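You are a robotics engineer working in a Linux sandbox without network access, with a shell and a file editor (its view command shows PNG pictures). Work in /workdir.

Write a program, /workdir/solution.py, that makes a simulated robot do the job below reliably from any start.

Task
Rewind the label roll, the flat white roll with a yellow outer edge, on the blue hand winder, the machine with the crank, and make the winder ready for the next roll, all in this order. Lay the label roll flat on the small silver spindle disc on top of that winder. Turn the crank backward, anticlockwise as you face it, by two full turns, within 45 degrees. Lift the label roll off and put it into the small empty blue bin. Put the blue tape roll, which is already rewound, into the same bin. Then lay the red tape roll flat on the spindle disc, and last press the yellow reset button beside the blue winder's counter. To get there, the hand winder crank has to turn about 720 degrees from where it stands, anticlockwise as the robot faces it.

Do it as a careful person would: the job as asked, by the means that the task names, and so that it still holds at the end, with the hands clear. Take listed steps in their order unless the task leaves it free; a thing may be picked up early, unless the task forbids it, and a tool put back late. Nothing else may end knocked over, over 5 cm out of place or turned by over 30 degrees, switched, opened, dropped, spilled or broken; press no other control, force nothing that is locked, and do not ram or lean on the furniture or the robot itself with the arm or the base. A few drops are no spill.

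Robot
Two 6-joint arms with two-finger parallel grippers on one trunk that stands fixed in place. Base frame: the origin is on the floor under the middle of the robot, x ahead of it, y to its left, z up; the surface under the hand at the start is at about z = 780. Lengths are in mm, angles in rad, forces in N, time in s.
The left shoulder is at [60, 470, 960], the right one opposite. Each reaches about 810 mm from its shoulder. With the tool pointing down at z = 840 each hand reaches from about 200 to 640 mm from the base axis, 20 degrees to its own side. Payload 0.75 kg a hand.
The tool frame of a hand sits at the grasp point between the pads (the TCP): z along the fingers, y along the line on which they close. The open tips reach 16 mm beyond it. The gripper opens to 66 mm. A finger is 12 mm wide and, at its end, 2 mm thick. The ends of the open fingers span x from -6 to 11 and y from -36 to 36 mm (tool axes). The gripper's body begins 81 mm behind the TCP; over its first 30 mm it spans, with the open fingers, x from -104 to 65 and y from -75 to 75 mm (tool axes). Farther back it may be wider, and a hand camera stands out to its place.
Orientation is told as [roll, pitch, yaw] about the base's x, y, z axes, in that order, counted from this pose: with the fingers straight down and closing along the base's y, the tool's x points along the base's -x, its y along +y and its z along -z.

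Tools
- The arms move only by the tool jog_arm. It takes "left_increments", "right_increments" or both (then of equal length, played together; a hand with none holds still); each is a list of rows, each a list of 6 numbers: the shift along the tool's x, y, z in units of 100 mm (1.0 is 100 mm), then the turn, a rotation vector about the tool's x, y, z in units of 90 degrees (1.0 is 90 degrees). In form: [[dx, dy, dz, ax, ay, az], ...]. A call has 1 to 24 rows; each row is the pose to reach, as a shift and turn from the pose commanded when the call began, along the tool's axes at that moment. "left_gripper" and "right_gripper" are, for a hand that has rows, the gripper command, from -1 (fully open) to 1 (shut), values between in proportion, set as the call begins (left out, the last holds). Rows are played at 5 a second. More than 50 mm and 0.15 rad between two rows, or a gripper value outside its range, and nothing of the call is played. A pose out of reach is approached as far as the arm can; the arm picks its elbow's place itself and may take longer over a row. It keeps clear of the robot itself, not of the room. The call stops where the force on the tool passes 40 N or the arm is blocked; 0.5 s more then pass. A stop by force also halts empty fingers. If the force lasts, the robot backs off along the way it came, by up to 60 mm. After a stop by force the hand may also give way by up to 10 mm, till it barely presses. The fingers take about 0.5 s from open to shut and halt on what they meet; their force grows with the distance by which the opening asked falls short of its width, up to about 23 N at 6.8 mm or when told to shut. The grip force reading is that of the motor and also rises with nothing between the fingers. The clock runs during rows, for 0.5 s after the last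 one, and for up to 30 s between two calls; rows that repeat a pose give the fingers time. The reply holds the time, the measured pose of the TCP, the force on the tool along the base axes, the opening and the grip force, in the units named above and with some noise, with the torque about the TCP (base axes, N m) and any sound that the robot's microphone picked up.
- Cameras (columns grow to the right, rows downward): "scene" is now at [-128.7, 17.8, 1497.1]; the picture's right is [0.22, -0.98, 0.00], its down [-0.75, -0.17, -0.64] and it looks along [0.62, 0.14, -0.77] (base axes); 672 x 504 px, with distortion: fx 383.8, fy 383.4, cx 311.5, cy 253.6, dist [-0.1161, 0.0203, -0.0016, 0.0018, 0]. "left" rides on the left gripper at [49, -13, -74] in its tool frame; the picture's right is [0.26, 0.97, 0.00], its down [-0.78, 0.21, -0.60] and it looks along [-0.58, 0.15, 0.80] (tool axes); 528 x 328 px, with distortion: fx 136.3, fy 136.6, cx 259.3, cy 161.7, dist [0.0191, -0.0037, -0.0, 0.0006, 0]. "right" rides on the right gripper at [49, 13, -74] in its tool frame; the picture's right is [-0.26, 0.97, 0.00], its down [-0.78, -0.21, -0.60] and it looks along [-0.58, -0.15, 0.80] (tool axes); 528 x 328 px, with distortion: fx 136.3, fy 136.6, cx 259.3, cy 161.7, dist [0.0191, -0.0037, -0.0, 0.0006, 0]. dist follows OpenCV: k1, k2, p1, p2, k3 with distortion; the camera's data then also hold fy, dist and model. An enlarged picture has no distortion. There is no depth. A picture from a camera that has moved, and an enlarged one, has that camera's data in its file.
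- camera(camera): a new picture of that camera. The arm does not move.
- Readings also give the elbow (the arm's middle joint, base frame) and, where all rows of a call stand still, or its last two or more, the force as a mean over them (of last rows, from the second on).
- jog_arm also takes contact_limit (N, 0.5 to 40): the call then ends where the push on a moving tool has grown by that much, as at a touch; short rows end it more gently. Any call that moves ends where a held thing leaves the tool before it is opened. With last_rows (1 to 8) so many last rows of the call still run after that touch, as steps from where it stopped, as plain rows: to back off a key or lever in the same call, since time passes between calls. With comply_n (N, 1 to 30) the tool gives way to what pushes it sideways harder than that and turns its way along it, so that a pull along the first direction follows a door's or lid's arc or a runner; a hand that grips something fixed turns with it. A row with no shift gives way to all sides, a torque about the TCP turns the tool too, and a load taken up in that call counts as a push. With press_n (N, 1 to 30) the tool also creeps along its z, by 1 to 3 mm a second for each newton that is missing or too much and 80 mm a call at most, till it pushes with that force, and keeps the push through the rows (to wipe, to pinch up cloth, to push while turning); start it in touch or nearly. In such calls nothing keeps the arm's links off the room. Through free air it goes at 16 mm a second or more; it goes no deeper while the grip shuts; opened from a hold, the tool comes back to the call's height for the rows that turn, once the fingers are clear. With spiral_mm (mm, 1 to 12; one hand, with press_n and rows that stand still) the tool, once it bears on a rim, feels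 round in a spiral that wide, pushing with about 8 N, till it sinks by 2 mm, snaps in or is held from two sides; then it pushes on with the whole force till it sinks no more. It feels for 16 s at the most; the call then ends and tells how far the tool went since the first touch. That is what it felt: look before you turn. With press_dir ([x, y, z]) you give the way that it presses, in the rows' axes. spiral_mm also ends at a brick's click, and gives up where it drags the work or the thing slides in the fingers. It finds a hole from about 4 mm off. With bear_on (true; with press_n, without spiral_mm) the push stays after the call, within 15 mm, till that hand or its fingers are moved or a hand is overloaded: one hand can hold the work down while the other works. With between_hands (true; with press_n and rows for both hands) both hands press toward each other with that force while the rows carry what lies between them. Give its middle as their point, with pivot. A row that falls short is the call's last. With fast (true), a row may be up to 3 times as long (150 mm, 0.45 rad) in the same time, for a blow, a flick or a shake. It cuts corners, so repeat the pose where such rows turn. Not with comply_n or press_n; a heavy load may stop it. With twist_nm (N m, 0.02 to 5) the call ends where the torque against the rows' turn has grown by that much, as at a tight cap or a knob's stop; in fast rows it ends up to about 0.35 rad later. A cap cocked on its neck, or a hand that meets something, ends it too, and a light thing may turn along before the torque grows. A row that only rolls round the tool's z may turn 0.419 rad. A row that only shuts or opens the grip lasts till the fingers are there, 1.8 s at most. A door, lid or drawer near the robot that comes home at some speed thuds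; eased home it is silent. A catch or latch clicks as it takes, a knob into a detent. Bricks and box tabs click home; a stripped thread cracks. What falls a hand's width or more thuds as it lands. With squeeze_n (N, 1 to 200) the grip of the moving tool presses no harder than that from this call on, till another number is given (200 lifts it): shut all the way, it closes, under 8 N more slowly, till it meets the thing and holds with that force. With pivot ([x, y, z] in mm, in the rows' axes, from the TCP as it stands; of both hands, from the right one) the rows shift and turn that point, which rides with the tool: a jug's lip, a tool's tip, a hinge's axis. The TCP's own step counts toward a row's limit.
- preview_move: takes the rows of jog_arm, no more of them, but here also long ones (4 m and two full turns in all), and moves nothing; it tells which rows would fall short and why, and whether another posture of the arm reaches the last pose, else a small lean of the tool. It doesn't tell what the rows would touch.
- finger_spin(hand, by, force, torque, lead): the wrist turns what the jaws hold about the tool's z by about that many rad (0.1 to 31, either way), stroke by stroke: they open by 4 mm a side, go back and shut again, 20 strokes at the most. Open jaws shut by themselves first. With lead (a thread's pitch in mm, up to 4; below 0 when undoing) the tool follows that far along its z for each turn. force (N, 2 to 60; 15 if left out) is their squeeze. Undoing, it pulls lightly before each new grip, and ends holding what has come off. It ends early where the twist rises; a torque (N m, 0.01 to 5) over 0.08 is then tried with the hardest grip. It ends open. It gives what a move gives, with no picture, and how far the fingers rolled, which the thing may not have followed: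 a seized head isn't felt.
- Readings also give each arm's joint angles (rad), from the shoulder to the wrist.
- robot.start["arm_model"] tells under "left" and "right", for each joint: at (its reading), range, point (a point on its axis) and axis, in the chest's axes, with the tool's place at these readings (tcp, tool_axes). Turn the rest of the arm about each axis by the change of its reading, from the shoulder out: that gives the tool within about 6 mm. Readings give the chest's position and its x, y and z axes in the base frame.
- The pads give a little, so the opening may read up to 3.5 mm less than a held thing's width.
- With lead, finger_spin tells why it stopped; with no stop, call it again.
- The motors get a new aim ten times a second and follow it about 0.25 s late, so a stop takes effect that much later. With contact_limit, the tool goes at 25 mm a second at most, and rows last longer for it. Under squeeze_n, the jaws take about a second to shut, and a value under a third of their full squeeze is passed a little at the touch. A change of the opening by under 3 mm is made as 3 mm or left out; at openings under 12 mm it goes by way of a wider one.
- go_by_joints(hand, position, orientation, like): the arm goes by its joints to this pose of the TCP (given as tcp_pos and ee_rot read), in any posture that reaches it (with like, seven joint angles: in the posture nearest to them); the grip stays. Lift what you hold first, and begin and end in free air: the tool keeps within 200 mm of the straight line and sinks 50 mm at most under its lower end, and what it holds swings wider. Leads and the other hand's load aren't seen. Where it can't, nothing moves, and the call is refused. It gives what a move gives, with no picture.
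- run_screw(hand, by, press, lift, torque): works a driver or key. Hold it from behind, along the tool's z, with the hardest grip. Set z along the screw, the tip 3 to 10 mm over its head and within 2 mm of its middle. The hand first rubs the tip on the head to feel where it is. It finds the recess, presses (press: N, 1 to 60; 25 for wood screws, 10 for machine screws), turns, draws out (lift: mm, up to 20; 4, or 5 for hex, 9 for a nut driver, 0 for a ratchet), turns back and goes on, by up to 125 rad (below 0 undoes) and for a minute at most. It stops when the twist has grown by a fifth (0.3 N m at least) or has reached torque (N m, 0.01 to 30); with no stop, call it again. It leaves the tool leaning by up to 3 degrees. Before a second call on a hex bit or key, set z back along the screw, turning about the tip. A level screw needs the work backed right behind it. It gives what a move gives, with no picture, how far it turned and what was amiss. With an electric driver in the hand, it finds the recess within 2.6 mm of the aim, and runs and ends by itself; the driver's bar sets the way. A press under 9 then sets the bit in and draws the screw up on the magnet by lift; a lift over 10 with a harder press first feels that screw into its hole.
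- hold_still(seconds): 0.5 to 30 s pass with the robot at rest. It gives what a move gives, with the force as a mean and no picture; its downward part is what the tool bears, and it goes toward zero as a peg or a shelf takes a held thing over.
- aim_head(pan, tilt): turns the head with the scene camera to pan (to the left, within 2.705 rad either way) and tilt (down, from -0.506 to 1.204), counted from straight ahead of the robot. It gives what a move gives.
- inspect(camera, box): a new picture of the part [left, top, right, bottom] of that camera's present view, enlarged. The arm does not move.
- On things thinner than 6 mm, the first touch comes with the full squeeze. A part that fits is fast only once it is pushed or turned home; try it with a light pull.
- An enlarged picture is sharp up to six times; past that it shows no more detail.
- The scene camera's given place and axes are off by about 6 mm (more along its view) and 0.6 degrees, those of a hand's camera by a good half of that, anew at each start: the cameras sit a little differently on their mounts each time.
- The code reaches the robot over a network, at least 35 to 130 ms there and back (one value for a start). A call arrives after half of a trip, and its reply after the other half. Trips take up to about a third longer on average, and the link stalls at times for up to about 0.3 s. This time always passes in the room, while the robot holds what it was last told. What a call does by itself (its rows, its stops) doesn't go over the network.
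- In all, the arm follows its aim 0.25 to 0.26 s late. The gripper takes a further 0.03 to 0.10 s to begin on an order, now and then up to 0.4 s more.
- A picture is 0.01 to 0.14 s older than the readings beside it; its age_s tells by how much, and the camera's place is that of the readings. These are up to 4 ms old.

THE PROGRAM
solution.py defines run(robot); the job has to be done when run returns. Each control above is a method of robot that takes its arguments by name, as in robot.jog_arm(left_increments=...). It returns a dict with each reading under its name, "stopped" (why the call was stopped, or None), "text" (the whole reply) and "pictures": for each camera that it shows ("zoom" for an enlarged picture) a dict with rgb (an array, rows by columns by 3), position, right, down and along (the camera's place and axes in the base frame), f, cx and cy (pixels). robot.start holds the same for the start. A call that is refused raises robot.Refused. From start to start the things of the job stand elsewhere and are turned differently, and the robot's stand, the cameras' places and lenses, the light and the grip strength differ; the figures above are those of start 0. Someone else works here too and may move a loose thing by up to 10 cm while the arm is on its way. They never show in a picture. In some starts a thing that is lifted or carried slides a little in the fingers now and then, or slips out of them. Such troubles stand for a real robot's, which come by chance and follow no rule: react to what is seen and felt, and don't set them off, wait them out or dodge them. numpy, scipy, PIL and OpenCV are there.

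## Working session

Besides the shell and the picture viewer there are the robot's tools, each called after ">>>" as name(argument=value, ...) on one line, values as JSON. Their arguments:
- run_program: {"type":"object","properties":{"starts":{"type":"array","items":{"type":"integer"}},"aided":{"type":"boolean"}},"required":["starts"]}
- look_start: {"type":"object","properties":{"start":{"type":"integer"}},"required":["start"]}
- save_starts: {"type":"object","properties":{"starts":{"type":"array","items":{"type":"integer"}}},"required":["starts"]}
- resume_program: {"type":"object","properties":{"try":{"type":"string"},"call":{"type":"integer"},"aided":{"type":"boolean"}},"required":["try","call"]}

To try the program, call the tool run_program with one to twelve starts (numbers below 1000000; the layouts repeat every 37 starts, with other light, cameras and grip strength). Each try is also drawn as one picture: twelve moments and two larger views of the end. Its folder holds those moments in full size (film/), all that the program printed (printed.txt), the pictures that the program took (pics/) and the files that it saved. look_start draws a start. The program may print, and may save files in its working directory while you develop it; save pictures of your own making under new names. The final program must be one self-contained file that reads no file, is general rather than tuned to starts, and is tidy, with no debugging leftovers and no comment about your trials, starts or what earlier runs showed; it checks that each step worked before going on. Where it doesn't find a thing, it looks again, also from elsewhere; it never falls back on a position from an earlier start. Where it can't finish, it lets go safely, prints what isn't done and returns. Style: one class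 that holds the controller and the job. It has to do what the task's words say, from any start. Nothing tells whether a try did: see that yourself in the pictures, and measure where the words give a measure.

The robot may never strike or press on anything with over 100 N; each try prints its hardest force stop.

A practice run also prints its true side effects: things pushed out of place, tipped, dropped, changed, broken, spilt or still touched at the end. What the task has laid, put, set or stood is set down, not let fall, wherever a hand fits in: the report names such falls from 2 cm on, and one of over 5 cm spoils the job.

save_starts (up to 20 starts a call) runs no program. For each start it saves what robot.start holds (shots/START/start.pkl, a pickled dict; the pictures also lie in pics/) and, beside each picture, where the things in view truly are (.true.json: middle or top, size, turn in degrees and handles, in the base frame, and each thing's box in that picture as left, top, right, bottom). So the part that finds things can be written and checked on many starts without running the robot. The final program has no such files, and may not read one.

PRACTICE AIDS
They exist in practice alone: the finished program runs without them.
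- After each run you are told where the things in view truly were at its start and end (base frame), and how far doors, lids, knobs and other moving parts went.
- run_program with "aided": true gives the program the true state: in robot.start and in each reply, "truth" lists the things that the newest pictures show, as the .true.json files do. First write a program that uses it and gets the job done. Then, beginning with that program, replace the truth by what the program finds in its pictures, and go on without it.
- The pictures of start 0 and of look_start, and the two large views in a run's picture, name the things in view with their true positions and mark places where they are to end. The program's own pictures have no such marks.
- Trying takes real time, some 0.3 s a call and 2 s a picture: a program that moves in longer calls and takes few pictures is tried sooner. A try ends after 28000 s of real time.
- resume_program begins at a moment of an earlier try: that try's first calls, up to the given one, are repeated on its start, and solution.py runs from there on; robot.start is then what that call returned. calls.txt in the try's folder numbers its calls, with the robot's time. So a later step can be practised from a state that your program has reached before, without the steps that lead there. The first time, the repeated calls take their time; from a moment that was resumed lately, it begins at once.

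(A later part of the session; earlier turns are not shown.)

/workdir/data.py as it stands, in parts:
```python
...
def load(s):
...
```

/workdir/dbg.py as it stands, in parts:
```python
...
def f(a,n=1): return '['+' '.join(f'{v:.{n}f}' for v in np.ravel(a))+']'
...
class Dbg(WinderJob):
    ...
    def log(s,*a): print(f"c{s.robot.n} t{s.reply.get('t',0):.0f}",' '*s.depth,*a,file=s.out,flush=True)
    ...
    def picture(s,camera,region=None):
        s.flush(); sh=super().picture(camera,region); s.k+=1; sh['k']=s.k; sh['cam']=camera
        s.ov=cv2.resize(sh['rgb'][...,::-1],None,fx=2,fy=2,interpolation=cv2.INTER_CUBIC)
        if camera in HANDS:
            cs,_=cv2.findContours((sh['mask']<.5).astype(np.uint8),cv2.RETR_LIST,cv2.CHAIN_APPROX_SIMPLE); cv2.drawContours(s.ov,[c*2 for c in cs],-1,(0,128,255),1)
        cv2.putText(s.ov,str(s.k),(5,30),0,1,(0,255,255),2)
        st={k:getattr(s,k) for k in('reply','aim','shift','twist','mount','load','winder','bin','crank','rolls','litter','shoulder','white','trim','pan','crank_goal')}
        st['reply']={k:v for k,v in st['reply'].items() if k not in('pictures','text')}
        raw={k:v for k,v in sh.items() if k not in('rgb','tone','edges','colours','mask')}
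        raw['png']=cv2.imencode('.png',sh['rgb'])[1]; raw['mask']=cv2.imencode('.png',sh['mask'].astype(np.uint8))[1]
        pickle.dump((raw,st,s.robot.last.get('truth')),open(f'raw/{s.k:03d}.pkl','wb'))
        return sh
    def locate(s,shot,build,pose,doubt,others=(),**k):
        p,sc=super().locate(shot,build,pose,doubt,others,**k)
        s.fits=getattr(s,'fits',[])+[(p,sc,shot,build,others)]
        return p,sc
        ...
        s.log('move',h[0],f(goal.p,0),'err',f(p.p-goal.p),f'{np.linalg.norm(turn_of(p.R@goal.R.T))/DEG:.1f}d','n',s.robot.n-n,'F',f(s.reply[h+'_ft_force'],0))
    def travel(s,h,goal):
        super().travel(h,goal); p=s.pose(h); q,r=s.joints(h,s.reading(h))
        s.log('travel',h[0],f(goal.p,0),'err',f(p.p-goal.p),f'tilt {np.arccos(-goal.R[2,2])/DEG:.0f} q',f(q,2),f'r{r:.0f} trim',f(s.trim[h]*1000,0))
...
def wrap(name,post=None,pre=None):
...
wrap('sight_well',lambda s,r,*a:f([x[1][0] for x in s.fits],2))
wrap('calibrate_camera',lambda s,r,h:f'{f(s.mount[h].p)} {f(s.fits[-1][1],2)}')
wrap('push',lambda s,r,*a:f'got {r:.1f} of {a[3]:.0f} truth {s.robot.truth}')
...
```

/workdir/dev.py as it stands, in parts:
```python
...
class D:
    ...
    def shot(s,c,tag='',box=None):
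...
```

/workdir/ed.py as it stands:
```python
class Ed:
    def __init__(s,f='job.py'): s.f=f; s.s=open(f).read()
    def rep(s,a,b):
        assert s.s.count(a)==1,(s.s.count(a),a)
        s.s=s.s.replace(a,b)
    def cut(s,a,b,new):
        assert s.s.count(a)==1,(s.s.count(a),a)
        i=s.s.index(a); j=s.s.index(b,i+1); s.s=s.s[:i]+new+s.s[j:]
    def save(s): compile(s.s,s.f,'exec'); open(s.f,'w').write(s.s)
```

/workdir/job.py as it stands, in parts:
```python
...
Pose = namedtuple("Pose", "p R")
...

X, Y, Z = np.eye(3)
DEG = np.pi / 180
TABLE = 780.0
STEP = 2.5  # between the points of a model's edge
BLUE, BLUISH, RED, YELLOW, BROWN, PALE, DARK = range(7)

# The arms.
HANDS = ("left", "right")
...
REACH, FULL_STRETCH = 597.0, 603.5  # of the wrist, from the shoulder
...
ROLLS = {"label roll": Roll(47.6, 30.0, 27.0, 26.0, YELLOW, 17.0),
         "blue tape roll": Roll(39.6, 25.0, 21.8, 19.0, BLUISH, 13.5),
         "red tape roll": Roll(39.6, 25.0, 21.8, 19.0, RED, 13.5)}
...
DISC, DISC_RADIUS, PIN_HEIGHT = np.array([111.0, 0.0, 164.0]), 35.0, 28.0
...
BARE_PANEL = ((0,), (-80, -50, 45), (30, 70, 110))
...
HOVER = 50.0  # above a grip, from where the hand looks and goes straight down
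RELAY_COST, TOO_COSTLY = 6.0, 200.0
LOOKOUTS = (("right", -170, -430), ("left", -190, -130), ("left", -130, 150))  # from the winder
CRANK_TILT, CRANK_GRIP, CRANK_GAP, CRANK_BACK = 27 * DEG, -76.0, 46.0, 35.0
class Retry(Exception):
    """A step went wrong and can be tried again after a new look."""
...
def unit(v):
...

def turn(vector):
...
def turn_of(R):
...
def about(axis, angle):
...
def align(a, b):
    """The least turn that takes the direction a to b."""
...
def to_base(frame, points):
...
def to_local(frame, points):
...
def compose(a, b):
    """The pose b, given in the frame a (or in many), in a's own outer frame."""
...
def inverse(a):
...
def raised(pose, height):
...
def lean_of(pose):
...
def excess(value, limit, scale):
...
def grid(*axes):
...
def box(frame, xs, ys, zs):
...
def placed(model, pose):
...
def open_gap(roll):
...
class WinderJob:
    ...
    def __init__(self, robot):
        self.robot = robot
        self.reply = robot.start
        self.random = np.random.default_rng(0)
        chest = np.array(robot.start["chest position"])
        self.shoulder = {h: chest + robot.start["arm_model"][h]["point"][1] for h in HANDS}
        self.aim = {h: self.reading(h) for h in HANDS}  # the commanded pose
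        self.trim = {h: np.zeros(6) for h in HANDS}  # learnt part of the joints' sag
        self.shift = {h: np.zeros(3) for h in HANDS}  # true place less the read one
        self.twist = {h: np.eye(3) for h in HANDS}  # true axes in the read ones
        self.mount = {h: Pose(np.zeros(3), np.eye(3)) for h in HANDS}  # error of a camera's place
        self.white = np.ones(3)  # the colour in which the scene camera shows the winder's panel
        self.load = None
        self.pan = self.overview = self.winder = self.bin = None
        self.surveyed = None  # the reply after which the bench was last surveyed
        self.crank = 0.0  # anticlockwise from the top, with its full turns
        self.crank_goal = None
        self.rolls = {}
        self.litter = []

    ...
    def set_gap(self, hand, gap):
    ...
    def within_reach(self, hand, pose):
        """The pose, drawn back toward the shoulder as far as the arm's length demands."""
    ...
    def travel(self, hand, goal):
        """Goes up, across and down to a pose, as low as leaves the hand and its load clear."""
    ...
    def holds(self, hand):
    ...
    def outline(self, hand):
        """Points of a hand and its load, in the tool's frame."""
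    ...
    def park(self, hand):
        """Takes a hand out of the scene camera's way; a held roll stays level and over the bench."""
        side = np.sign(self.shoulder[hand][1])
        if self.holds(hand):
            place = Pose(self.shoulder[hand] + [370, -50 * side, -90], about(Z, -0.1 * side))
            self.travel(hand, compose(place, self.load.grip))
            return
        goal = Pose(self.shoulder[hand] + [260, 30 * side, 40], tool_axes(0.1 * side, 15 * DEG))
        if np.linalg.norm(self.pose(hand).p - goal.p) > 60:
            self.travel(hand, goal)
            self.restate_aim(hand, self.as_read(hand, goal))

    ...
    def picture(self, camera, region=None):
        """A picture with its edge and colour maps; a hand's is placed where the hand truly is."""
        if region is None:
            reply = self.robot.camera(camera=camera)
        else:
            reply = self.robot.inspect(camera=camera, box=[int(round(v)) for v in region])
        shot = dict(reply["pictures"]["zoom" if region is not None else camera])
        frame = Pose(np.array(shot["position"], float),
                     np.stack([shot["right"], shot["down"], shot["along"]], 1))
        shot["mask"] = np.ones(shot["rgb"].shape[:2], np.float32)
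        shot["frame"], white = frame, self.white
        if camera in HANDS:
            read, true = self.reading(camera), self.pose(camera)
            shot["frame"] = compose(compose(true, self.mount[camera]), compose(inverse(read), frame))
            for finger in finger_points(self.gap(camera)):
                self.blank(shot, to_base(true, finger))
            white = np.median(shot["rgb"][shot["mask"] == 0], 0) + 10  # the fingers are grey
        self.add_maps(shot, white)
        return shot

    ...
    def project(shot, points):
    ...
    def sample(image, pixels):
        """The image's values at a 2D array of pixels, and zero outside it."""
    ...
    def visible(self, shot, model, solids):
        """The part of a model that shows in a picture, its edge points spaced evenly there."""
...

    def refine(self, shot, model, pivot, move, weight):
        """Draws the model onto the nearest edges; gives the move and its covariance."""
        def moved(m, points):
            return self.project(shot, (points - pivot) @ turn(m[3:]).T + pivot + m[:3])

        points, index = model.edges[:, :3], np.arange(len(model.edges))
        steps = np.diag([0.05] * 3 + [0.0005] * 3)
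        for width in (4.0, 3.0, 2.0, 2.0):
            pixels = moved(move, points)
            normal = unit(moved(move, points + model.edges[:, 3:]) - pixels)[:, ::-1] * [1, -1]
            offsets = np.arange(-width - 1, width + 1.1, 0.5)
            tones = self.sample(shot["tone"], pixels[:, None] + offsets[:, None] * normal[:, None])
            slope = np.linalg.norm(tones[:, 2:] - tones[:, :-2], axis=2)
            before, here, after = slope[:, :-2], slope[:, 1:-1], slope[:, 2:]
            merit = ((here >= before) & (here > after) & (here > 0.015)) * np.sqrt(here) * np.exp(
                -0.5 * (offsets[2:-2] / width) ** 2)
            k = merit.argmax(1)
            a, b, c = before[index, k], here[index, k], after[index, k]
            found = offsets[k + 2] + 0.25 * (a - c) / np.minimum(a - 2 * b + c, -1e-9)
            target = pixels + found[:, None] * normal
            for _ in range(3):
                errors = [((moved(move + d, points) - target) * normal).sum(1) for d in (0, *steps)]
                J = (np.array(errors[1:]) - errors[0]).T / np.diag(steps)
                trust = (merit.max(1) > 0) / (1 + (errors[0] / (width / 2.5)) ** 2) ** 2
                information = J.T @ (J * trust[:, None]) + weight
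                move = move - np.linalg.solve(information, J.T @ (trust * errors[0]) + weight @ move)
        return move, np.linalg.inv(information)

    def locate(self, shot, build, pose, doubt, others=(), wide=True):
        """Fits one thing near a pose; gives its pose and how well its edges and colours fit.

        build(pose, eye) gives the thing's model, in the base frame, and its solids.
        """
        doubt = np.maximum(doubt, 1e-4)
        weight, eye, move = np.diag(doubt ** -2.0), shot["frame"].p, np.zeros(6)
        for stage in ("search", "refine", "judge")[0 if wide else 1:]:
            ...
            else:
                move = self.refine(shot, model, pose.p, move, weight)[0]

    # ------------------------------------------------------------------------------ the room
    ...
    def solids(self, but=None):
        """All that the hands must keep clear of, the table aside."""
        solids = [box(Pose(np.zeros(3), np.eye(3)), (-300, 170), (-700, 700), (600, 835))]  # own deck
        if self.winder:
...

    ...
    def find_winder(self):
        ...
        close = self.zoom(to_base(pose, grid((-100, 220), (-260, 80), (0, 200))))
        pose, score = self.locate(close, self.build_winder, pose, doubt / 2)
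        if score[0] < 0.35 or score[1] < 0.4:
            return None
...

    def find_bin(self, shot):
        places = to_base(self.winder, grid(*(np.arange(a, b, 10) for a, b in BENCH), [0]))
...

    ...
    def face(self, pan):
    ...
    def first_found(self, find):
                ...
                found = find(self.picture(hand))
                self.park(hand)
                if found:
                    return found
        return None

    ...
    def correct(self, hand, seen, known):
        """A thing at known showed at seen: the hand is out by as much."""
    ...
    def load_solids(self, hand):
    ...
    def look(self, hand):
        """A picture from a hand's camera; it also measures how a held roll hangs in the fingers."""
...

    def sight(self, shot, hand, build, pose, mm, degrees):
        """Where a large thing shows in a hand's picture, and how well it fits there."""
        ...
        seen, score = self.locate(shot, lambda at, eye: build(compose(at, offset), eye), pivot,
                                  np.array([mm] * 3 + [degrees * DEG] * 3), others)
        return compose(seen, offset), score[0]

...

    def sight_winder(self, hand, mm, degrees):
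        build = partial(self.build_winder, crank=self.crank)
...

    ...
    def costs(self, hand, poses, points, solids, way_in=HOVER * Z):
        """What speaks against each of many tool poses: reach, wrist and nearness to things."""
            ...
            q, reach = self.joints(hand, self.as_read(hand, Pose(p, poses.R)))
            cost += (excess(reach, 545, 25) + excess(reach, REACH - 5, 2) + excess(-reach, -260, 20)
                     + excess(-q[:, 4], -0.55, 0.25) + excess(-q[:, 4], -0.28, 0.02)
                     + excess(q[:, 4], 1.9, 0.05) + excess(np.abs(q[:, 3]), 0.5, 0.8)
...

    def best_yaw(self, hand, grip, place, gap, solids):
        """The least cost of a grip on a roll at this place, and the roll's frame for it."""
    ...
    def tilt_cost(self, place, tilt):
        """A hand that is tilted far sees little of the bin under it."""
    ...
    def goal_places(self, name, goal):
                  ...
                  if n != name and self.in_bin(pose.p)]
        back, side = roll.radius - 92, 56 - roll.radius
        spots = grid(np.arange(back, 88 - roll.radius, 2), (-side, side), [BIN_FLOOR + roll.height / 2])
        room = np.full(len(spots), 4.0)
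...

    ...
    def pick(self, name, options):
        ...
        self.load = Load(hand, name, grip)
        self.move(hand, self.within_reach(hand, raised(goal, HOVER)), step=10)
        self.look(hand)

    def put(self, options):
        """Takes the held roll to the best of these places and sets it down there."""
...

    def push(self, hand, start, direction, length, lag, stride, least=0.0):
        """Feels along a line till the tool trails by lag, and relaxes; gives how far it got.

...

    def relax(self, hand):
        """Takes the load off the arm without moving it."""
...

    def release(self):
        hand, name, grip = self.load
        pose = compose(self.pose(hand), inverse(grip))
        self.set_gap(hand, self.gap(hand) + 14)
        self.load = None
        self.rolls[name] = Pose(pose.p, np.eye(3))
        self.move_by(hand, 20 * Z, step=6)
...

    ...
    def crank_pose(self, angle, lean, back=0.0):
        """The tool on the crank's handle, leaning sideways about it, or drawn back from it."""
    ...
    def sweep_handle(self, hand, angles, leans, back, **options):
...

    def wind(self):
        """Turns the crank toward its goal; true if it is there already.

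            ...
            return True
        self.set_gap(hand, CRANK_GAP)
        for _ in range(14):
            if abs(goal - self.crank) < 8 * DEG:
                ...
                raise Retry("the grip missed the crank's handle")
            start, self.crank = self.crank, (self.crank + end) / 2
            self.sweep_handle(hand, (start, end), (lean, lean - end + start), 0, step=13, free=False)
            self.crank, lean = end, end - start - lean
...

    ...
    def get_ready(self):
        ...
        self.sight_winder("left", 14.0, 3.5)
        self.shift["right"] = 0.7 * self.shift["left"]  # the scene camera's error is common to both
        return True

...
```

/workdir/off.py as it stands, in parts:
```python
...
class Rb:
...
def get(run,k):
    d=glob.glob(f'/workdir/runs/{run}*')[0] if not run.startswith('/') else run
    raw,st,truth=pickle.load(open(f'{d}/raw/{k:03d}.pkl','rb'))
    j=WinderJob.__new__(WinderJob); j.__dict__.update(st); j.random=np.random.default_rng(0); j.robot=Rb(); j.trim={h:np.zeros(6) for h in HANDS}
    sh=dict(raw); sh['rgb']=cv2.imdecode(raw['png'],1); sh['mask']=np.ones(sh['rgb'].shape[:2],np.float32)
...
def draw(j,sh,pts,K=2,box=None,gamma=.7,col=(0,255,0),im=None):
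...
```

```bash
cd /workdir && cat > /tmp/e.py <<'E'
import sys; sys.path.insert(0,'/workdir')
from ed import Ed
e=Ed('/workdir/job.py')
e.rep('''        self.mount = {h: Pose(np.zeros(3), np.eye(3)) for h in HANDS}  # error of a camera's place
''','''        self.usual_shift = np.zeros(3)  # the part of it that is common to all postures
        self.mount = dict.fromkeys((*HANDS, "scene"), ORIGIN)  # error of a camera's place
''')
e.rep('''X, Y, Z = np.eye(3)
''','''X, Y, Z = np.eye(3)
ORIGIN = Pose(np.zeros(3), np.eye(3))
''')
e.rep('''box(Pose(np.zeros(3), np.eye(3)), (-300, 170)''','''box(ORIGIN, (-300, 170)''')
e.rep('''        shot["frame"], white = frame, self.white
''','''        shot["frame"], white = compose(frame, self.mount["scene"]), self.white
''')
e.cut('''        pose, score = self.locate(close, self.build_winder, pose, doubt / 2)
''','''    def find_bin(self''','''        doubt = np.array([8, 8, 8, DEG, DEG, DEG])
        for scale in (1.0, 0.7, 0.4):
            pose, score = max((self.locate(close, self.build_winder, pose, scale * doubt) for _ in range(2)),
                              key=lambda fit: fit[1][0])
        if score[0] < 0.4 or score[1] < 0.4:
            return None
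        pixels = self.project(close, to_base(pose, grid(*BARE_PANEL)))
        self.white = np.median(self.sample(close["rgb"], pixels[None])[0], 0) + 10
        return self.level_scene_camera(close["frame"], pose)

    def level_scene_camera(self, frame, seen):
        """Corrects the scene camera so that the winder stands upright on the table; gives its pose."""
        R = align(seen.R[:, 2], Z)
        error = Pose(frame.p - R @ frame.p, R)
        error = raised(error, TABLE - to_base(error, seen.p)[2])
        self.mount["scene"] = compose(self.mount["scene"], compose(inverse(frame), compose(error, frame)))
        self.face(self.pan)
        return compose(error, seen)

''')
# refine: weaker data, shared slopes
e.cut('''    def refine(self''','''    def locate(self''','''    def slopes(self, shot, edges, pivot):
        """Each edge point's pixel and normal, and how far a shift or turn moves it along that."""
        points = edges[:, :3]
        pixels = self.project(shot, points)
        normal = unit(self.project(shot, points + edges[:, 3:]) - pixels)[:, ::-1] * [1, -1]
        pulls = np.stack([((self.project(shot, points + 0.1 * axis) - pixels) * normal).sum(1) / 0.1
                          for axis in (X, Y, Z)], 1)
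        return pixels, normal, np.hstack([pulls, np.cross(points - pivot, pulls)])

    def refine(self, shot, model, pivot, move, weight):
        """Draws the model onto the nearest edges; gives the move."""
        def slopes_now():
            R = turn(move[3:])
            edges = placed(model, Pose(pivot + move[:3] - R @ pivot, R)).edges
            return self.slopes(shot, edges, pivot + move[:3])

        index = np.arange(len(model.edges))
        for width in (4.0, 3.0, 2.0, 2.0):
            pixels, normal, _ = slopes_now()
            offsets = np.arange(-width - 1, width + 1.1, 0.5)
            tones = self.sample(shot["tone"], pixels[:, None] + offsets[:, None] * normal[:, None])
            slope = np.linalg.norm(tones[:, 2:] - tones[:, :-2], axis=2)
            before, here, after = slope[:, :-2], slope[:, 1:-1], slope[:, 2:]
            merit = ((here >= before) & (here > after) & (here > 0.015)) * np.sqrt(here) * np.exp(
                -0.5 * (offsets[2:-2] / width) ** 2)
            k = merit.argmax(1)
            a, b, c = before[index, k], here[index, k], after[index, k]
            found = offsets[k + 2] + 0.25 * (a - c) / np.minimum(a - 2 * b + c, -1e-9)
            target = pixels + found[:, None] * normal
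            for _ in range(3):
                pixels, _, J = slopes_now()
                errors = ((pixels - target) * normal).sum(1)
                trust = (merit.max(1) > 0) / (1 + (errors / (width / 2.5)) ** 2) ** 2 / EDGE_DOUBT ** 2
                move = move - np.linalg.solve(J.T @ (J * trust[:, None]) + weight,
                                              J.T @ (trust * errors) + weight @ move)
        return move

''')
e.rep("move, weight)[0]\n","move, weight)\n")
e.rep('''STEP = 2.5  # between the points of a model's edge
''','''STEP = 2.5  # between the points of a model's edge
EDGE_DOUBT = 2.5  # in pixels; large, since the points of one edge err together
''')
e.rep('''    def sight_winder(self, hand, mm, degrees):''','''    def vantage(self, hand, shot, hover, build, pose):
        """The tool's pose near hover from which its camera best tells where it is by a large thing."""
        steps = np.arange(-90, 91, 30)
        offsets = grid(steps, steps, (0, 40))
        views = Pose(hover.p + offsets, np.tile(hover.R, (len(offsets), 1, 1)))
        cost = 0.1 * self.costs(hand, views, self.outline(hand), self.solids(), 0 * Z)
        cost += 0.012 * np.linalg.norm(offsets, axis=1)
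        weight = np.diag(np.array([10, 10, 10, 3 * DEG, 3 * DEG, 3 * DEG]) ** -2.0)
        for i, p in enumerate(views.p):
            into_shot = compose(self.pose(hand), inverse(Pose(p, hover.R)))
            model, solids = build(compose(into_shot, pose), shot["frame"].p)
            edges = self.visible(shot, model, solids + self.load_solids(hand)).edges
            J = self.slopes(shot, edges, to_base(into_shot, hover.p))[2] / (2 * EDGE_DOUBT)
            cost[i] += np.sqrt(np.trace(np.linalg.inv(J.T @ J + weight)[:3, :3]))
        return Pose(views.p[cost.argmin()], hover.R)

    def sight_winder(self, hand, mm, degrees):''')
e.save()
E
python3 /tmp/e.py
cat > t11.py <<'E'
from off import *
import time
ims=[]
for r,k,kind in(('012_start27',12,'w'),('012_start4',12,'w'),('012_start36',66,'w'),('012_start27',54,'b'),('012_start29',52,'b'),('012_start24',40,'b')):
    j,sh,tr=get(r,k); h=sh['cam']; j.look(h); t=time.time()
    build,pose=(j.build_winder,j.winder) if kind=='w' else (j.build_bin,j.bin)
    hover=j.pose(h); v=j.vantage(h,sh,hover,build,pose); o=f'{r} {k} f{sh["f"]:.0f} tilt{lean_of(hover)/DEG:.0f} off{v.p-hover.p} {time.time()-t:.1f}s'
    im=(sh['rgb'][...,::-1]*.5).astype(np.uint8)
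    for p,col in((hover,(0,0,255)),(v,(0,255,0))):
        T=compose(j.pose(h),inverse(p)); m,so=build(compose(T,pose),sh['frame'].p); ed=j.visible(sh,m,so+j.load_solids(h)).edges
        J=j.slopes(sh,ed,to_base(T,hover.p))[2]/5; C=np.linalg.inv(J.T@J+np.diag(np.array([10,10,10,3*DEG,3*DEG,3*DEG])**-2.)); o+=f' sd{np.sqrt(np.diag(C)[:3]).round(1)}'
        im=draw(j,sh,ed,K=1,col=col,im=im)
    print(o); ims.append(im)
cv2.imwrite('v/a.png',np.vstack([np.hstack(ims[:3]),np.hstack(ims[3:])]))
E
python3 t11.py
```

```text
012_start27 12 f136 tilt36 off[  0. -60.   0.] 0.8s sd[3.9 3.2 4.6] sd[1.2 1.2 1.2]
012_start4 12 f136 tilt29 off[0. 0. 0.] 0.9s sd[1.5 1.6 1.3] sd[1.5 1.6 1.3]
012_start36 66 f136 tilt35 off[  0. -30.   0.] 0.8s sd[1.8 1.5 1.4] sd[1.  1.  0.9]
012_start27 54 f136 tilt12 off[ 0. 90.  0.] 1.8s sd[0.9 3.5 0.8] sd[0.7 1.5 1.3]
012_start29 52 f136 tilt18 off[ 30. -60.   0.] 1.5s sd[1.3 2.5 1. ] sd[1.2 0.8 0.7]
012_start24 40 f136 tilt12 off[ 0. 90.  0.] 1.9s sd[0.9 3.8 1. ] sd[0.7 1.5 1.3]
```

View /workdir/v/a.png

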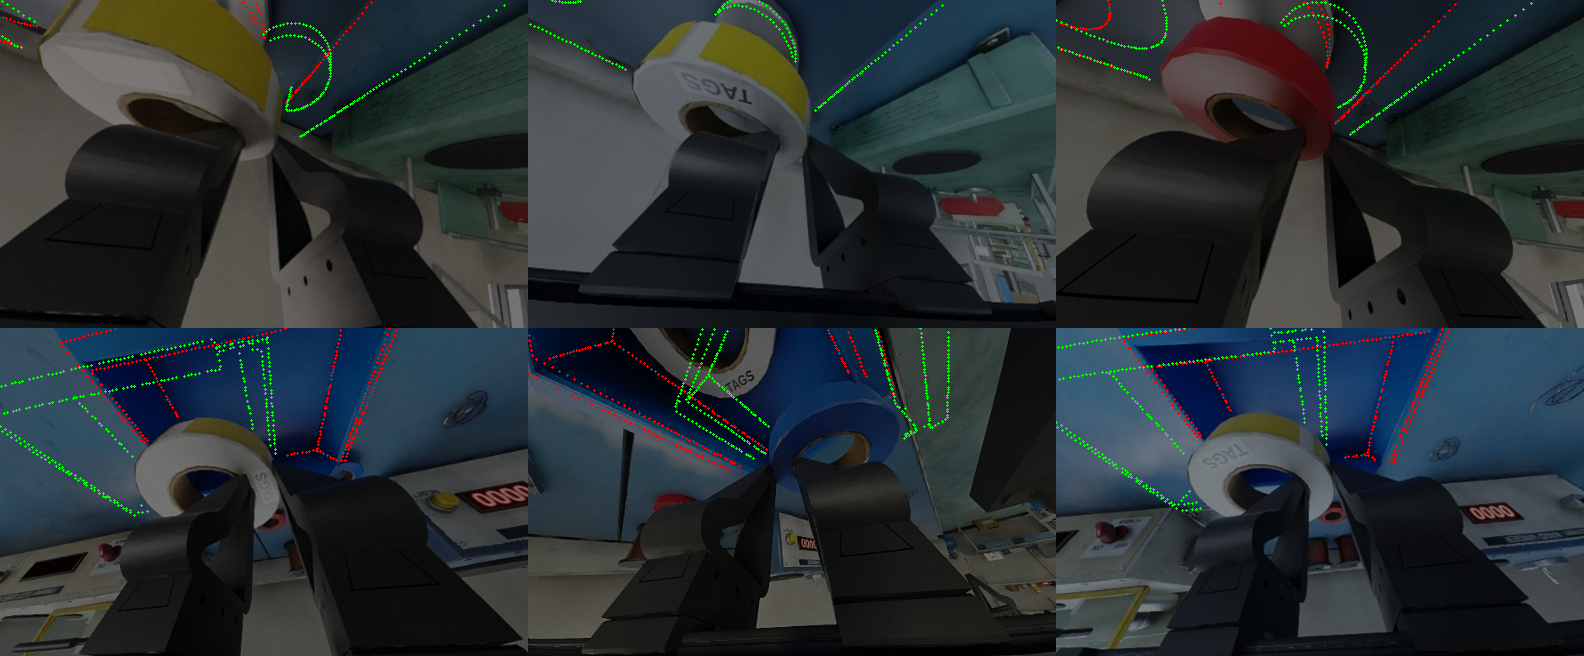

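```bash
cd /workdir && cat > /tmp/e.py <<'E'
import sys; sys.path.insert(0,'/workdir')
from ed import Ed
e=Ed('/workdir/job.py')
e.cut('''    def put(self, options):''','''    def push(self''','''    def plan_put(self, options):
        """The best of these places for the held roll: its kind, and the roll's frame there."""
        hand, name, grip = self.load
        roll, solids, plans = ROLLS[name], self.solids(), []
        for kind, place, after, _ in options:
            for lean in np.array([0, -5, 5, -10, 10]) * DEG:
                leant = compose(Pose(Z * roll.radius * abs(lean), about(Y, lean)), grip)
                cost, frame = self.best_yaw(hand, leant, place, open_gap(roll) - 6, solids)
                cost += self.tilt_cost(place, lean_of(leant)) + (lean / 0.1) ** 2
                plans.append((cost + after, kind, frame, lean))
        cost, kind, frame, lean = min(plans, key=lambda plan: plan[0])
        if cost > 4 * TOO_COSTLY:
            raise Retry(f"there is no way to lay the {name} down")
        aside = 3.0 * np.sign(grip.p[1]) * (kind == "disc")  # keeps the inner finger off the pin
        return kind, compose(frame, Pose(np.array([0, aside, roll.radius * abs(lean)]), about(Y, lean)))

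    def put(self, options):
        """Takes the held roll to the best of these places and sets it down there."""
        hand, name, _ = self.load
        shot = self.look(hand)
        kind, frame = self.plan_put(options)
        high, middle, low = DESCENTS[kind]
        entry = np.zeros(3)
        if kind == "bin":  # the roll passes the rim well clear of it, and then goes into its corner
            entry = self.bin.R @ [8, -0.6 * to_local(self.bin, frame.p)[1], 0]

        def above(height, aside=entry):
            return compose(Pose(frame.p + aside + height * Z, frame.R), self.load.grip)

        if kind == "bench":
            self.travel(hand, self.within_reach(hand, above(high)))
            self.look(hand)
        else:
            build, pose, sight = {"disc": (self.build_winder, self.winder, self.sight_winder),
                                  "bin": (self.build_bin, self.bin, self.sight_bin)}[kind]
            self.travel(hand, self.vantage(hand, shot, self.within_reach(hand, above(high)), build, pose))
            sight(hand, 11.0, 3.0)
            self.move(hand, self.within_reach(hand, above(high)))
            self.move(hand, above(middle), step=8, within=2.5)
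            if not self.still_there(hand, build, pose):
                sight(hand, 4.0, 1.5)
        self.move(hand, above(middle), step=8, within=2.5)
        self.move(hand, above(low), step=8, within=2.5)
        start = above(low, aside=0)
        if entry.any():
            self.move(hand, start, step=4, free=False)
        left_over = low - self.push(hand, start, -Z, low + 25, 7.0, 4.0)
        if not -22 < left_over < (35 if kind == "bin" else 14):
            raise Retry(f"the {name} does not come to rest where it should")
        self.release(frame.p[2] if kind != "bin" else None)

''')
e.rep('''        self.move(hand, self.within_reach(hand, raised(goal, HOVER)), step=10)
        self.look(hand)
''','''        self.move(hand, self.within_reach(hand, raised(goal, HOVER)), step=10)
''')
e.rep("        self.release(frame.p[2] if kind != \"bin\" else None)\n","        self.release(place)\n")
e.rep("        kind, frame = self.plan_put(options)\n","        kind, place, frame = self.plan_put(options)\n")
e.rep("its kind, and the roll's frame there.","its kind, its middle and the roll's frame.")
e.rep("        return kind, compose(frame, Pose(np.array([0, aside, roll.radius * abs(lean)]), about(Y, lean)))",
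"        return kind, frame.p, compose(frame, Pose(np.array([0, aside, roll.radius * abs(lean)]), about(Y, lean)))")
e.rep('''    def release(self):
        hand, name, grip = self.load
        pose = compose(self.pose(hand), inverse(grip))
''','''    def release(self, place):
        hand, name, grip = self.load
        x, y, _ = compose(self.pose(hand), inverse(grip)).p
''')
e.rep("self.rolls[name] = Pose(pose.p, np.eye(3))","self.rolls[name] = Pose(np.array([x, y, place[2]]), np.eye(3))")
e.rep('''RELAY_COST, TOO_COSTLY''','''DESCENTS = {"disc": (HOVER, PIN_HEIGHT + 10, 10), "bin": (85, 74, 28), "bench": (HOVER, 35, 18)}
RELAY_COST, TOO_COSTLY''')
e.rep("back, side = roll.radius - 92, 56 - roll.radius","back, side = roll.radius - 94, 60 - roll.radius")
e.rep("np.arange(back, 88 - roll.radius, 2)","np.arange(back, 83 - roll.radius, 2)")
e.rep("def sight(self, shot, hand, build, pose, mm, degrees):","def sight(self, shot, hand, build, pose, mm, degrees, wide=True):")
e.rep("np.array([mm] * 3 + [degrees * DEG] * 3), others)","np.array([mm] * 3 + [degrees * DEG] * 3), others, wide)")
e.rep('''    def vantage(self''','''    def still_there(self, hand, build, pose):
        """Whether a large thing shows where it just has; if so it trims the hand's place."""
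        seen, score = self.sight(self.look(hand), hand, build, pose, 1.5, 0.5, wide=False)
        if score > 0.35:
            self.correct(hand, seen, pose)
        return score > 0.35

    def vantage(self''')
e.rep("excess(reach, 545, 25) + excess(reach, REACH - 5, 2) + excess(-reach, -260, 20)\n",
      "excess(reach, 545, 25) + excess(reach, 575, 7) + excess(reach, REACH - 5, 2)\n                     + excess(-reach, -260, 20)\n")
# bounded shift
e.rep('''        side = np.sign(self.shoulder[hand][1])
        if self.holds(hand):
''','''        side, stray = np.sign(self.shoulder[hand][1]), self.shift[hand] - self.usual_shift
        self.shift[hand] = self.usual_shift + unit(stray) * min(np.linalg.norm(stray), 18)
        if self.holds(hand):
''')
e.rep('''        self.shift["right"] = 0.7 * self.shift["left"]  # the scene camera's error is common to both
''','''        self.shift["right"] = self.usual_shift = 0.6 * self.shift["left"]  # the scene camera's share
''')
# crank
e.rep('''    def wind(self):''','''    def stroke(self, hand, end, lean):
        """Turns the held crank, and learns on the way where its circle truly runs."""
        angles = np.linspace(self.crank, end, 4)
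        leans = lean + self.crank - angles
        for i in range(3):
            self.crank = angles[i + 1]
            self.sweep_handle(hand, angles[i:i + 2], leans[i:i + 2], 0, step=13, free=False)
            error = self.pose(hand).p - self.crank_pose(self.crank, leans[i + 1]).p
            along = self.winder.R @ [0, np.cos(self.crank), -np.sin(self.crank)]
            self.shift[hand] = self.shift[hand] - error + along * (error @ along)
        self.relax(hand)

    def wind(self):''')
e.cut('''            start, self.crank = self.crank, (self.crank + end) / 2
''','''            self.set_gap(hand, CRANK_GAP)
            self.move_by''','''            start = self.crank
            self.stroke(hand, end, lean)
            lean = end - start - lean
''')
e.save()
e=Ed('/workdir/dbg.py')
e.rep("def locate(s,shot,build,pose,doubt,others=(),**k):\n        p,sc=super().locate(shot,build,pose,doubt,others,**k)","def locate(s,shot,build,pose,doubt,others=(),wide=True):\n        p,sc=super().locate(shot,build,pose,doubt,others,wide)")
e.rep("'pan','crank_goal')","'pan','crank_goal','usual_shift')")
e.rep("wrap('calibrate_camera'","wrap('still_there',lambda s,r,*a:f([x[1][0] for x in s.fits],2))\nwrap('vantage',lambda s,r,h,sh,hov,*a:f(r.p-hov.p,0))\nwrap('stroke',lambda s,r,h,*a:f'shift {f(s.shift[h])} F {f(s.reply[h+\"_ft_force\"],0)}')\nwrap('calibrate_camera'")
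e.rep("    def travel(s,h,goal):","    def sweep_handle(s,h,angles,leans,back,**k):\n        super().sweep_handle(h,angles,leans,back,**k)\n        if not back: s.log('sweep',f(np.array(angles)/DEG,0),'err',f(s.pose(h).p-s.crank_pose(angles[1],leans[1]).p),'F',f(s.reply[h+'_ft_force'],0))\n    def travel(s,h,goal):")
e.save()
e=Ed('/workdir/off.py')
e.rep("j.robot=Rb();","j.robot=Rb(); j.mount.setdefault('scene',ORIGIN);")
e.save()
E
python3 /tmp/e.py; grep -n "lean" job.py | sed -n 1,60p | grep -n "before, lean\|lean = end\|-before"; python3 - <<'E'
import pickle,glob
for k in (3,4,6):
    r=pickle.load(open(f'/workdir/runs/012_start4/raw/{k:03d}.pkl','rb'))[0]; print(r['cam'],r['position'],r['along'],r['f'],r['cx'],r['cy'])
E
cat solution.py; python3 t7.py 012 2>&1 | cut -c1-120 | head -50
```

```text
21:1360:            before, lean = lean, (end - self.crank) / 2
24:1366:                self.sweep_handle(hand, (self.crank, self.crank), (-before, lean), CRANK_BACK, step=20)
27:1375:            lean = end - start - lean
scene [-122.9   10.4 1503.7] [ 0.6926  0.0855 -0.7162] 407.3 311.5 253.6
scene [-122.9   10.4 1503.7] [ 0.6926  0.0855 -0.7162] 1158.4 601.7 382.1
scene [-122.9   10.4 1503.7] [ 0.6926  0.0855 -0.7162] 632.6 381.9 206.6
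import sys
sys.path.insert(0,'/workdir')
from dbg import run
4:31 l l tilt33 yaw-1 true[-25.  -7.  99.] before[-17.  -1.   5.] after[-12.   2.   4.]
4:32 l l tilt35 yaw-1 true[-28.  -9.  87.] before[-16.  -0.   3.] after[-17.   1.   2.]
4:37 l b tilt18 yaw-1 true[ 56. -19. 101.] before[-10.   3.   5.] after[-2.  1. -0.]
4:38 l b tilt16 yaw-1 true[ 45. -17.  91.] before[-1.  1. -1.] after[-1.  0.  0.]
9:42 r l tilt15 yaw-1 true[-20. -27. 103.] before[-24.  21.   0.] after[0. 3. 5.]
9:43 r l tilt15 yaw-1 true[-42. -13.  90.] before[-2.  5.  4.] after[-0.  3.  3.]
9:48 r b tilt24 yaw-2 true[ 28. -10. 117.] before[13. -7. -6.] afterR
9:49 r b tilt21 yaw-2 true[ 45. -19.  89.] before[-3.  2.  1.] after[-2.  1.  1.]
16:31 l l tilt32 yaw-0 true[-44.  -2. 100.] before[ 1. 10.  2.] after[-4.  1.  2.]
16:32 l l tilt31 yaw-0 true[-43.  12.  89.] before[ 0. -3.  2.] after[ 1. -2.  3.]
16:34 l l tilt22 yaw-0 true[-44.  -2. 100.] before[ 0. -5.  4.] after[-1. -1.  2.]
16:35 l l tilt27 yaw-0 true[-42.  -6.  96.] before[-3. -2.  1.] after[-1. -2. -1.]
16:40 l b tilt26 yaw-0 true[ 47. -18. 108.] before[-0.  1. -3.] after[-5.  2. -4.]
16:41 l b tilt26 yaw-0 true[ 51. -18.  95.] before[-5.  2. -4.] after[-5.  2. -5.]
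24:40 r l tilt14 yaw0 true[-39. -15. 109.] before[-2.  6. -3.] after[1. 2. 2.]
24:41 r l tilt12 yaw0 true[-46. -10.  89.] before[2. 2. 2.] after[1. 2. 1.]
24:46 r b tilt19 yaw0 true[ 47.  10. 103.] before[-1.  6. -1.] after[-3. -1.  2.]
24:47 r b tilt20 yaw0 true[44. 14. 87.] before[2. 3. 1.] after[ 2.  2. -0.]
25:34 l l tilt36 yaw0 true[-37.   4.  99.] before[-7.  3.  2.] after[-2. -1.  2.]
25:35 l l tilt37 yaw0 true[-45.  10.  89.] before[ 1. -2.  1.] after[ 1. -2.  2.]
25:40 r b tilt25 yaw0 true[ 42.  18. 102.] before[-3.  0.  0.] after[-2.  0.  2.]
25:41 r b tilt23 yaw0 true[42. 14. 86.] before[-2.  2.  1.] after[-2.  1.  1.]
26:31 l l tilt38 yaw-0 true[-56.  13.  99.] before[10. -7.  4.] after[ 6. -5.  4.]
26:32 l l tilt33 yaw-0 true[-51.  16.  87.] before[ 7. -7.  6.] afterR
26:34 l l tilt34 yaw0 true[-57.  13. 100.] before[ 7. -7.  3.] after[ 6. -3.  3.]
26:41 l l tilt40 yaw-0 true[-48.   8. 106.] before[ 4.  1. -7.] after[11. -6.  4.]
26:42 l l tilt42 yaw-0 true[-49.  14.  91.] before[ 4. -5.  2.] after[ 2. -4.  1.]
26:47 r b tilt20 yaw-0 true[ 44.  21. 102.] before[ 1. -5.  2.] after[-2. -4.  3.]
26:48 r b tilt23 yaw-0 true[46. 20. 85.] before[-3. -4.  3.] after[-3. -3.  5.]
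27:54 r l tilt11 yaw-0 true[-43. -18. 105.] before[1. 4. 1.] after[6. 2. 4.]
27:55 r l tilt7 yaw-0 true[-56. -11.  87.] before[12.  2.  5.] after[11.  2.  7.]
27:60 r b tilt24 yaw0 true[ 42.  18. 101.] before[ 5. -4.  2.] after[ 5. -3.  4.]
27:61 r b tilt25 yaw0 true[39. 20. 90.] before[ 8. -4.  2.] after[ 8. -4.  1.]
29:42 l l tilt38 yaw0 true[-45.  12. 108.] before[ 0. -2.  1.] after[ 1. -1.  2.]
29:43 l l tilt38 yaw0 true[-47.   9.  93.] before[ 4. -1.  1.] after[ 4. -1.  2.]
29:52 r b tilt19 yaw-1 true[ 47.  19. 104.] before[-1. -2. -0.] after[-11.  -7.  13.]
29:53 r b tilt18 yaw-1 true[58. 22. 78.] before[-12.  -6.  14.] after[-12.  -5.  14.]
30:36 r l tilt16 yaw0 true[-39.  -8. 105.] before[-5. -2.  1.] after[-2.  0.  1.]
30:37 r l tilt16 yaw0 true[-43.  -9.  94.] before[-1.  1.  1.] after[-1.  1.  1.]
30:47 r b tilt17 yaw1 true[ 41.  16. 108.] before[-2. -1. -3.] after[-4. -2. -0.]
30:48 r b tilt20 yaw1 true[45. 12. 93.] before[-6.  4. -3.] after[-6.  5. -5.]
31:36 r l tilt3 yaw-1 true[-43.  14. 105.] before[ 0. -6. -1.] after[ 4.  1. -0.]
31:37 r l tilt3 yaw-1 true[-48.   7.  89.] before[4. 2. 0.] after[ 2.  2. -0.]
31:42 r b tilt26 yaw0 true[ 48.  15. 106.] before[-1.  0.  1.] after[-4. -2. -0.]
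31:43 r b tilt27 yaw0 true[51. 21. 91.] before[-5. -4. -1.] after[-4. -5. -1.]
34:33 l l tilt30 yaw-0 true[-34.  -1. 110.] before[-13.   7.  -4.] after[-8. -0.  7.]
34:34 l l tilt32 yaw-0 true[-35.  13.  89.] before[-8. -3.  5.] after[-9. -3.  5.]
34:39 l b tilt18 yaw-0 true[ 51. -13. 108.] before[-5. -1. -3.] after[-3.  2. -0.]
34:40 l b tilt17 yaw-0 true[ 49. -22.  93.] before[-4.  5. -1.] after[-3.  4.  0.]
36:48 r l tilt5 yaw-1 true[-50.  11. 104.] before[ 8. -1.  2.] after[10.  3. -0.]
```

```bash
cd /workdir && cat > /tmp/e.py <<'E'
import sys; sys.path.insert(0,'/workdir')
from ed import Ed
e=Ed('/workdir/job.py')
e.rep('''        side, stray = np.sign(self.shoulder[hand][1]), self.shift[hand] - self.usual_shift
        self.shift[hand] = self.usual_shift + unit(stray) * min(np.linalg.norm(stray), 18)
''','''        side = np.sign(self.shoulder[hand][1])
''')
e.rep('''            self.park(hand)
        if self.surveyed is self.reply:''','''            self.park(hand)
            stray = self.shift[hand] - self.usual_shift  # a moved thing may have misled the hand
            self.shift[hand] = self.usual_shift + unit(stray) * min(np.linalg.norm(stray), 18)
        if self.surveyed is self.reply:''')
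e.save()
E
python3 /tmp/e.py; python3 -m pyflakes job.py 2>&1 | head; cat > t12.py <<'E'
# smoke test: find_winder offline on run pictures
from off import *
import time
for s in (4,27,36,31):
    d=f'012_start{s}'; j,ov,tr=get(d,3); _,close,_=get(d,4); j.overview=ov; j.zoom=lambda *a:dict(close); j.face=lambda p:None; t=time.time()
    W=j.find_winder(); sp=[t for t in tr if t['name']=='hand winder spindle'][0]
    print(s,W.p-(np.array(sp.get('top') or sp['centre'])-DISC),turn_of(W.R)/DEG,j.mount['scene'].p,turn_of(j.mount['scene'].R)/DEG,round(time.time()-t,1))
E
python3 t12.py
```

```text
python3.13: No module named pyflakes
4 [ 1.58 -0.95  0.  ] [ 0.   -0.   -1.15] [ 0.  -0.1 -0.1] [ 0.62 -0.46  0.45] 2.4
27 [ 2.36 -7.95  0.  ] [ 0.    0.   -0.22] [0.   2.88 2.97] [-0.57 -0.41  0.39] 2.3
36 [-6.53  8.55  0.  ] [ 0.   -0.    0.17] [  0.   -15.84 -16.25] [-2.42  0.13 -0.13] 2.3
31 [-1.03  7.63  0.  ] [ 0.   -0.   -0.51] [0.   5.7  5.85] [-0.17  0.33 -0.32] 2.4
```

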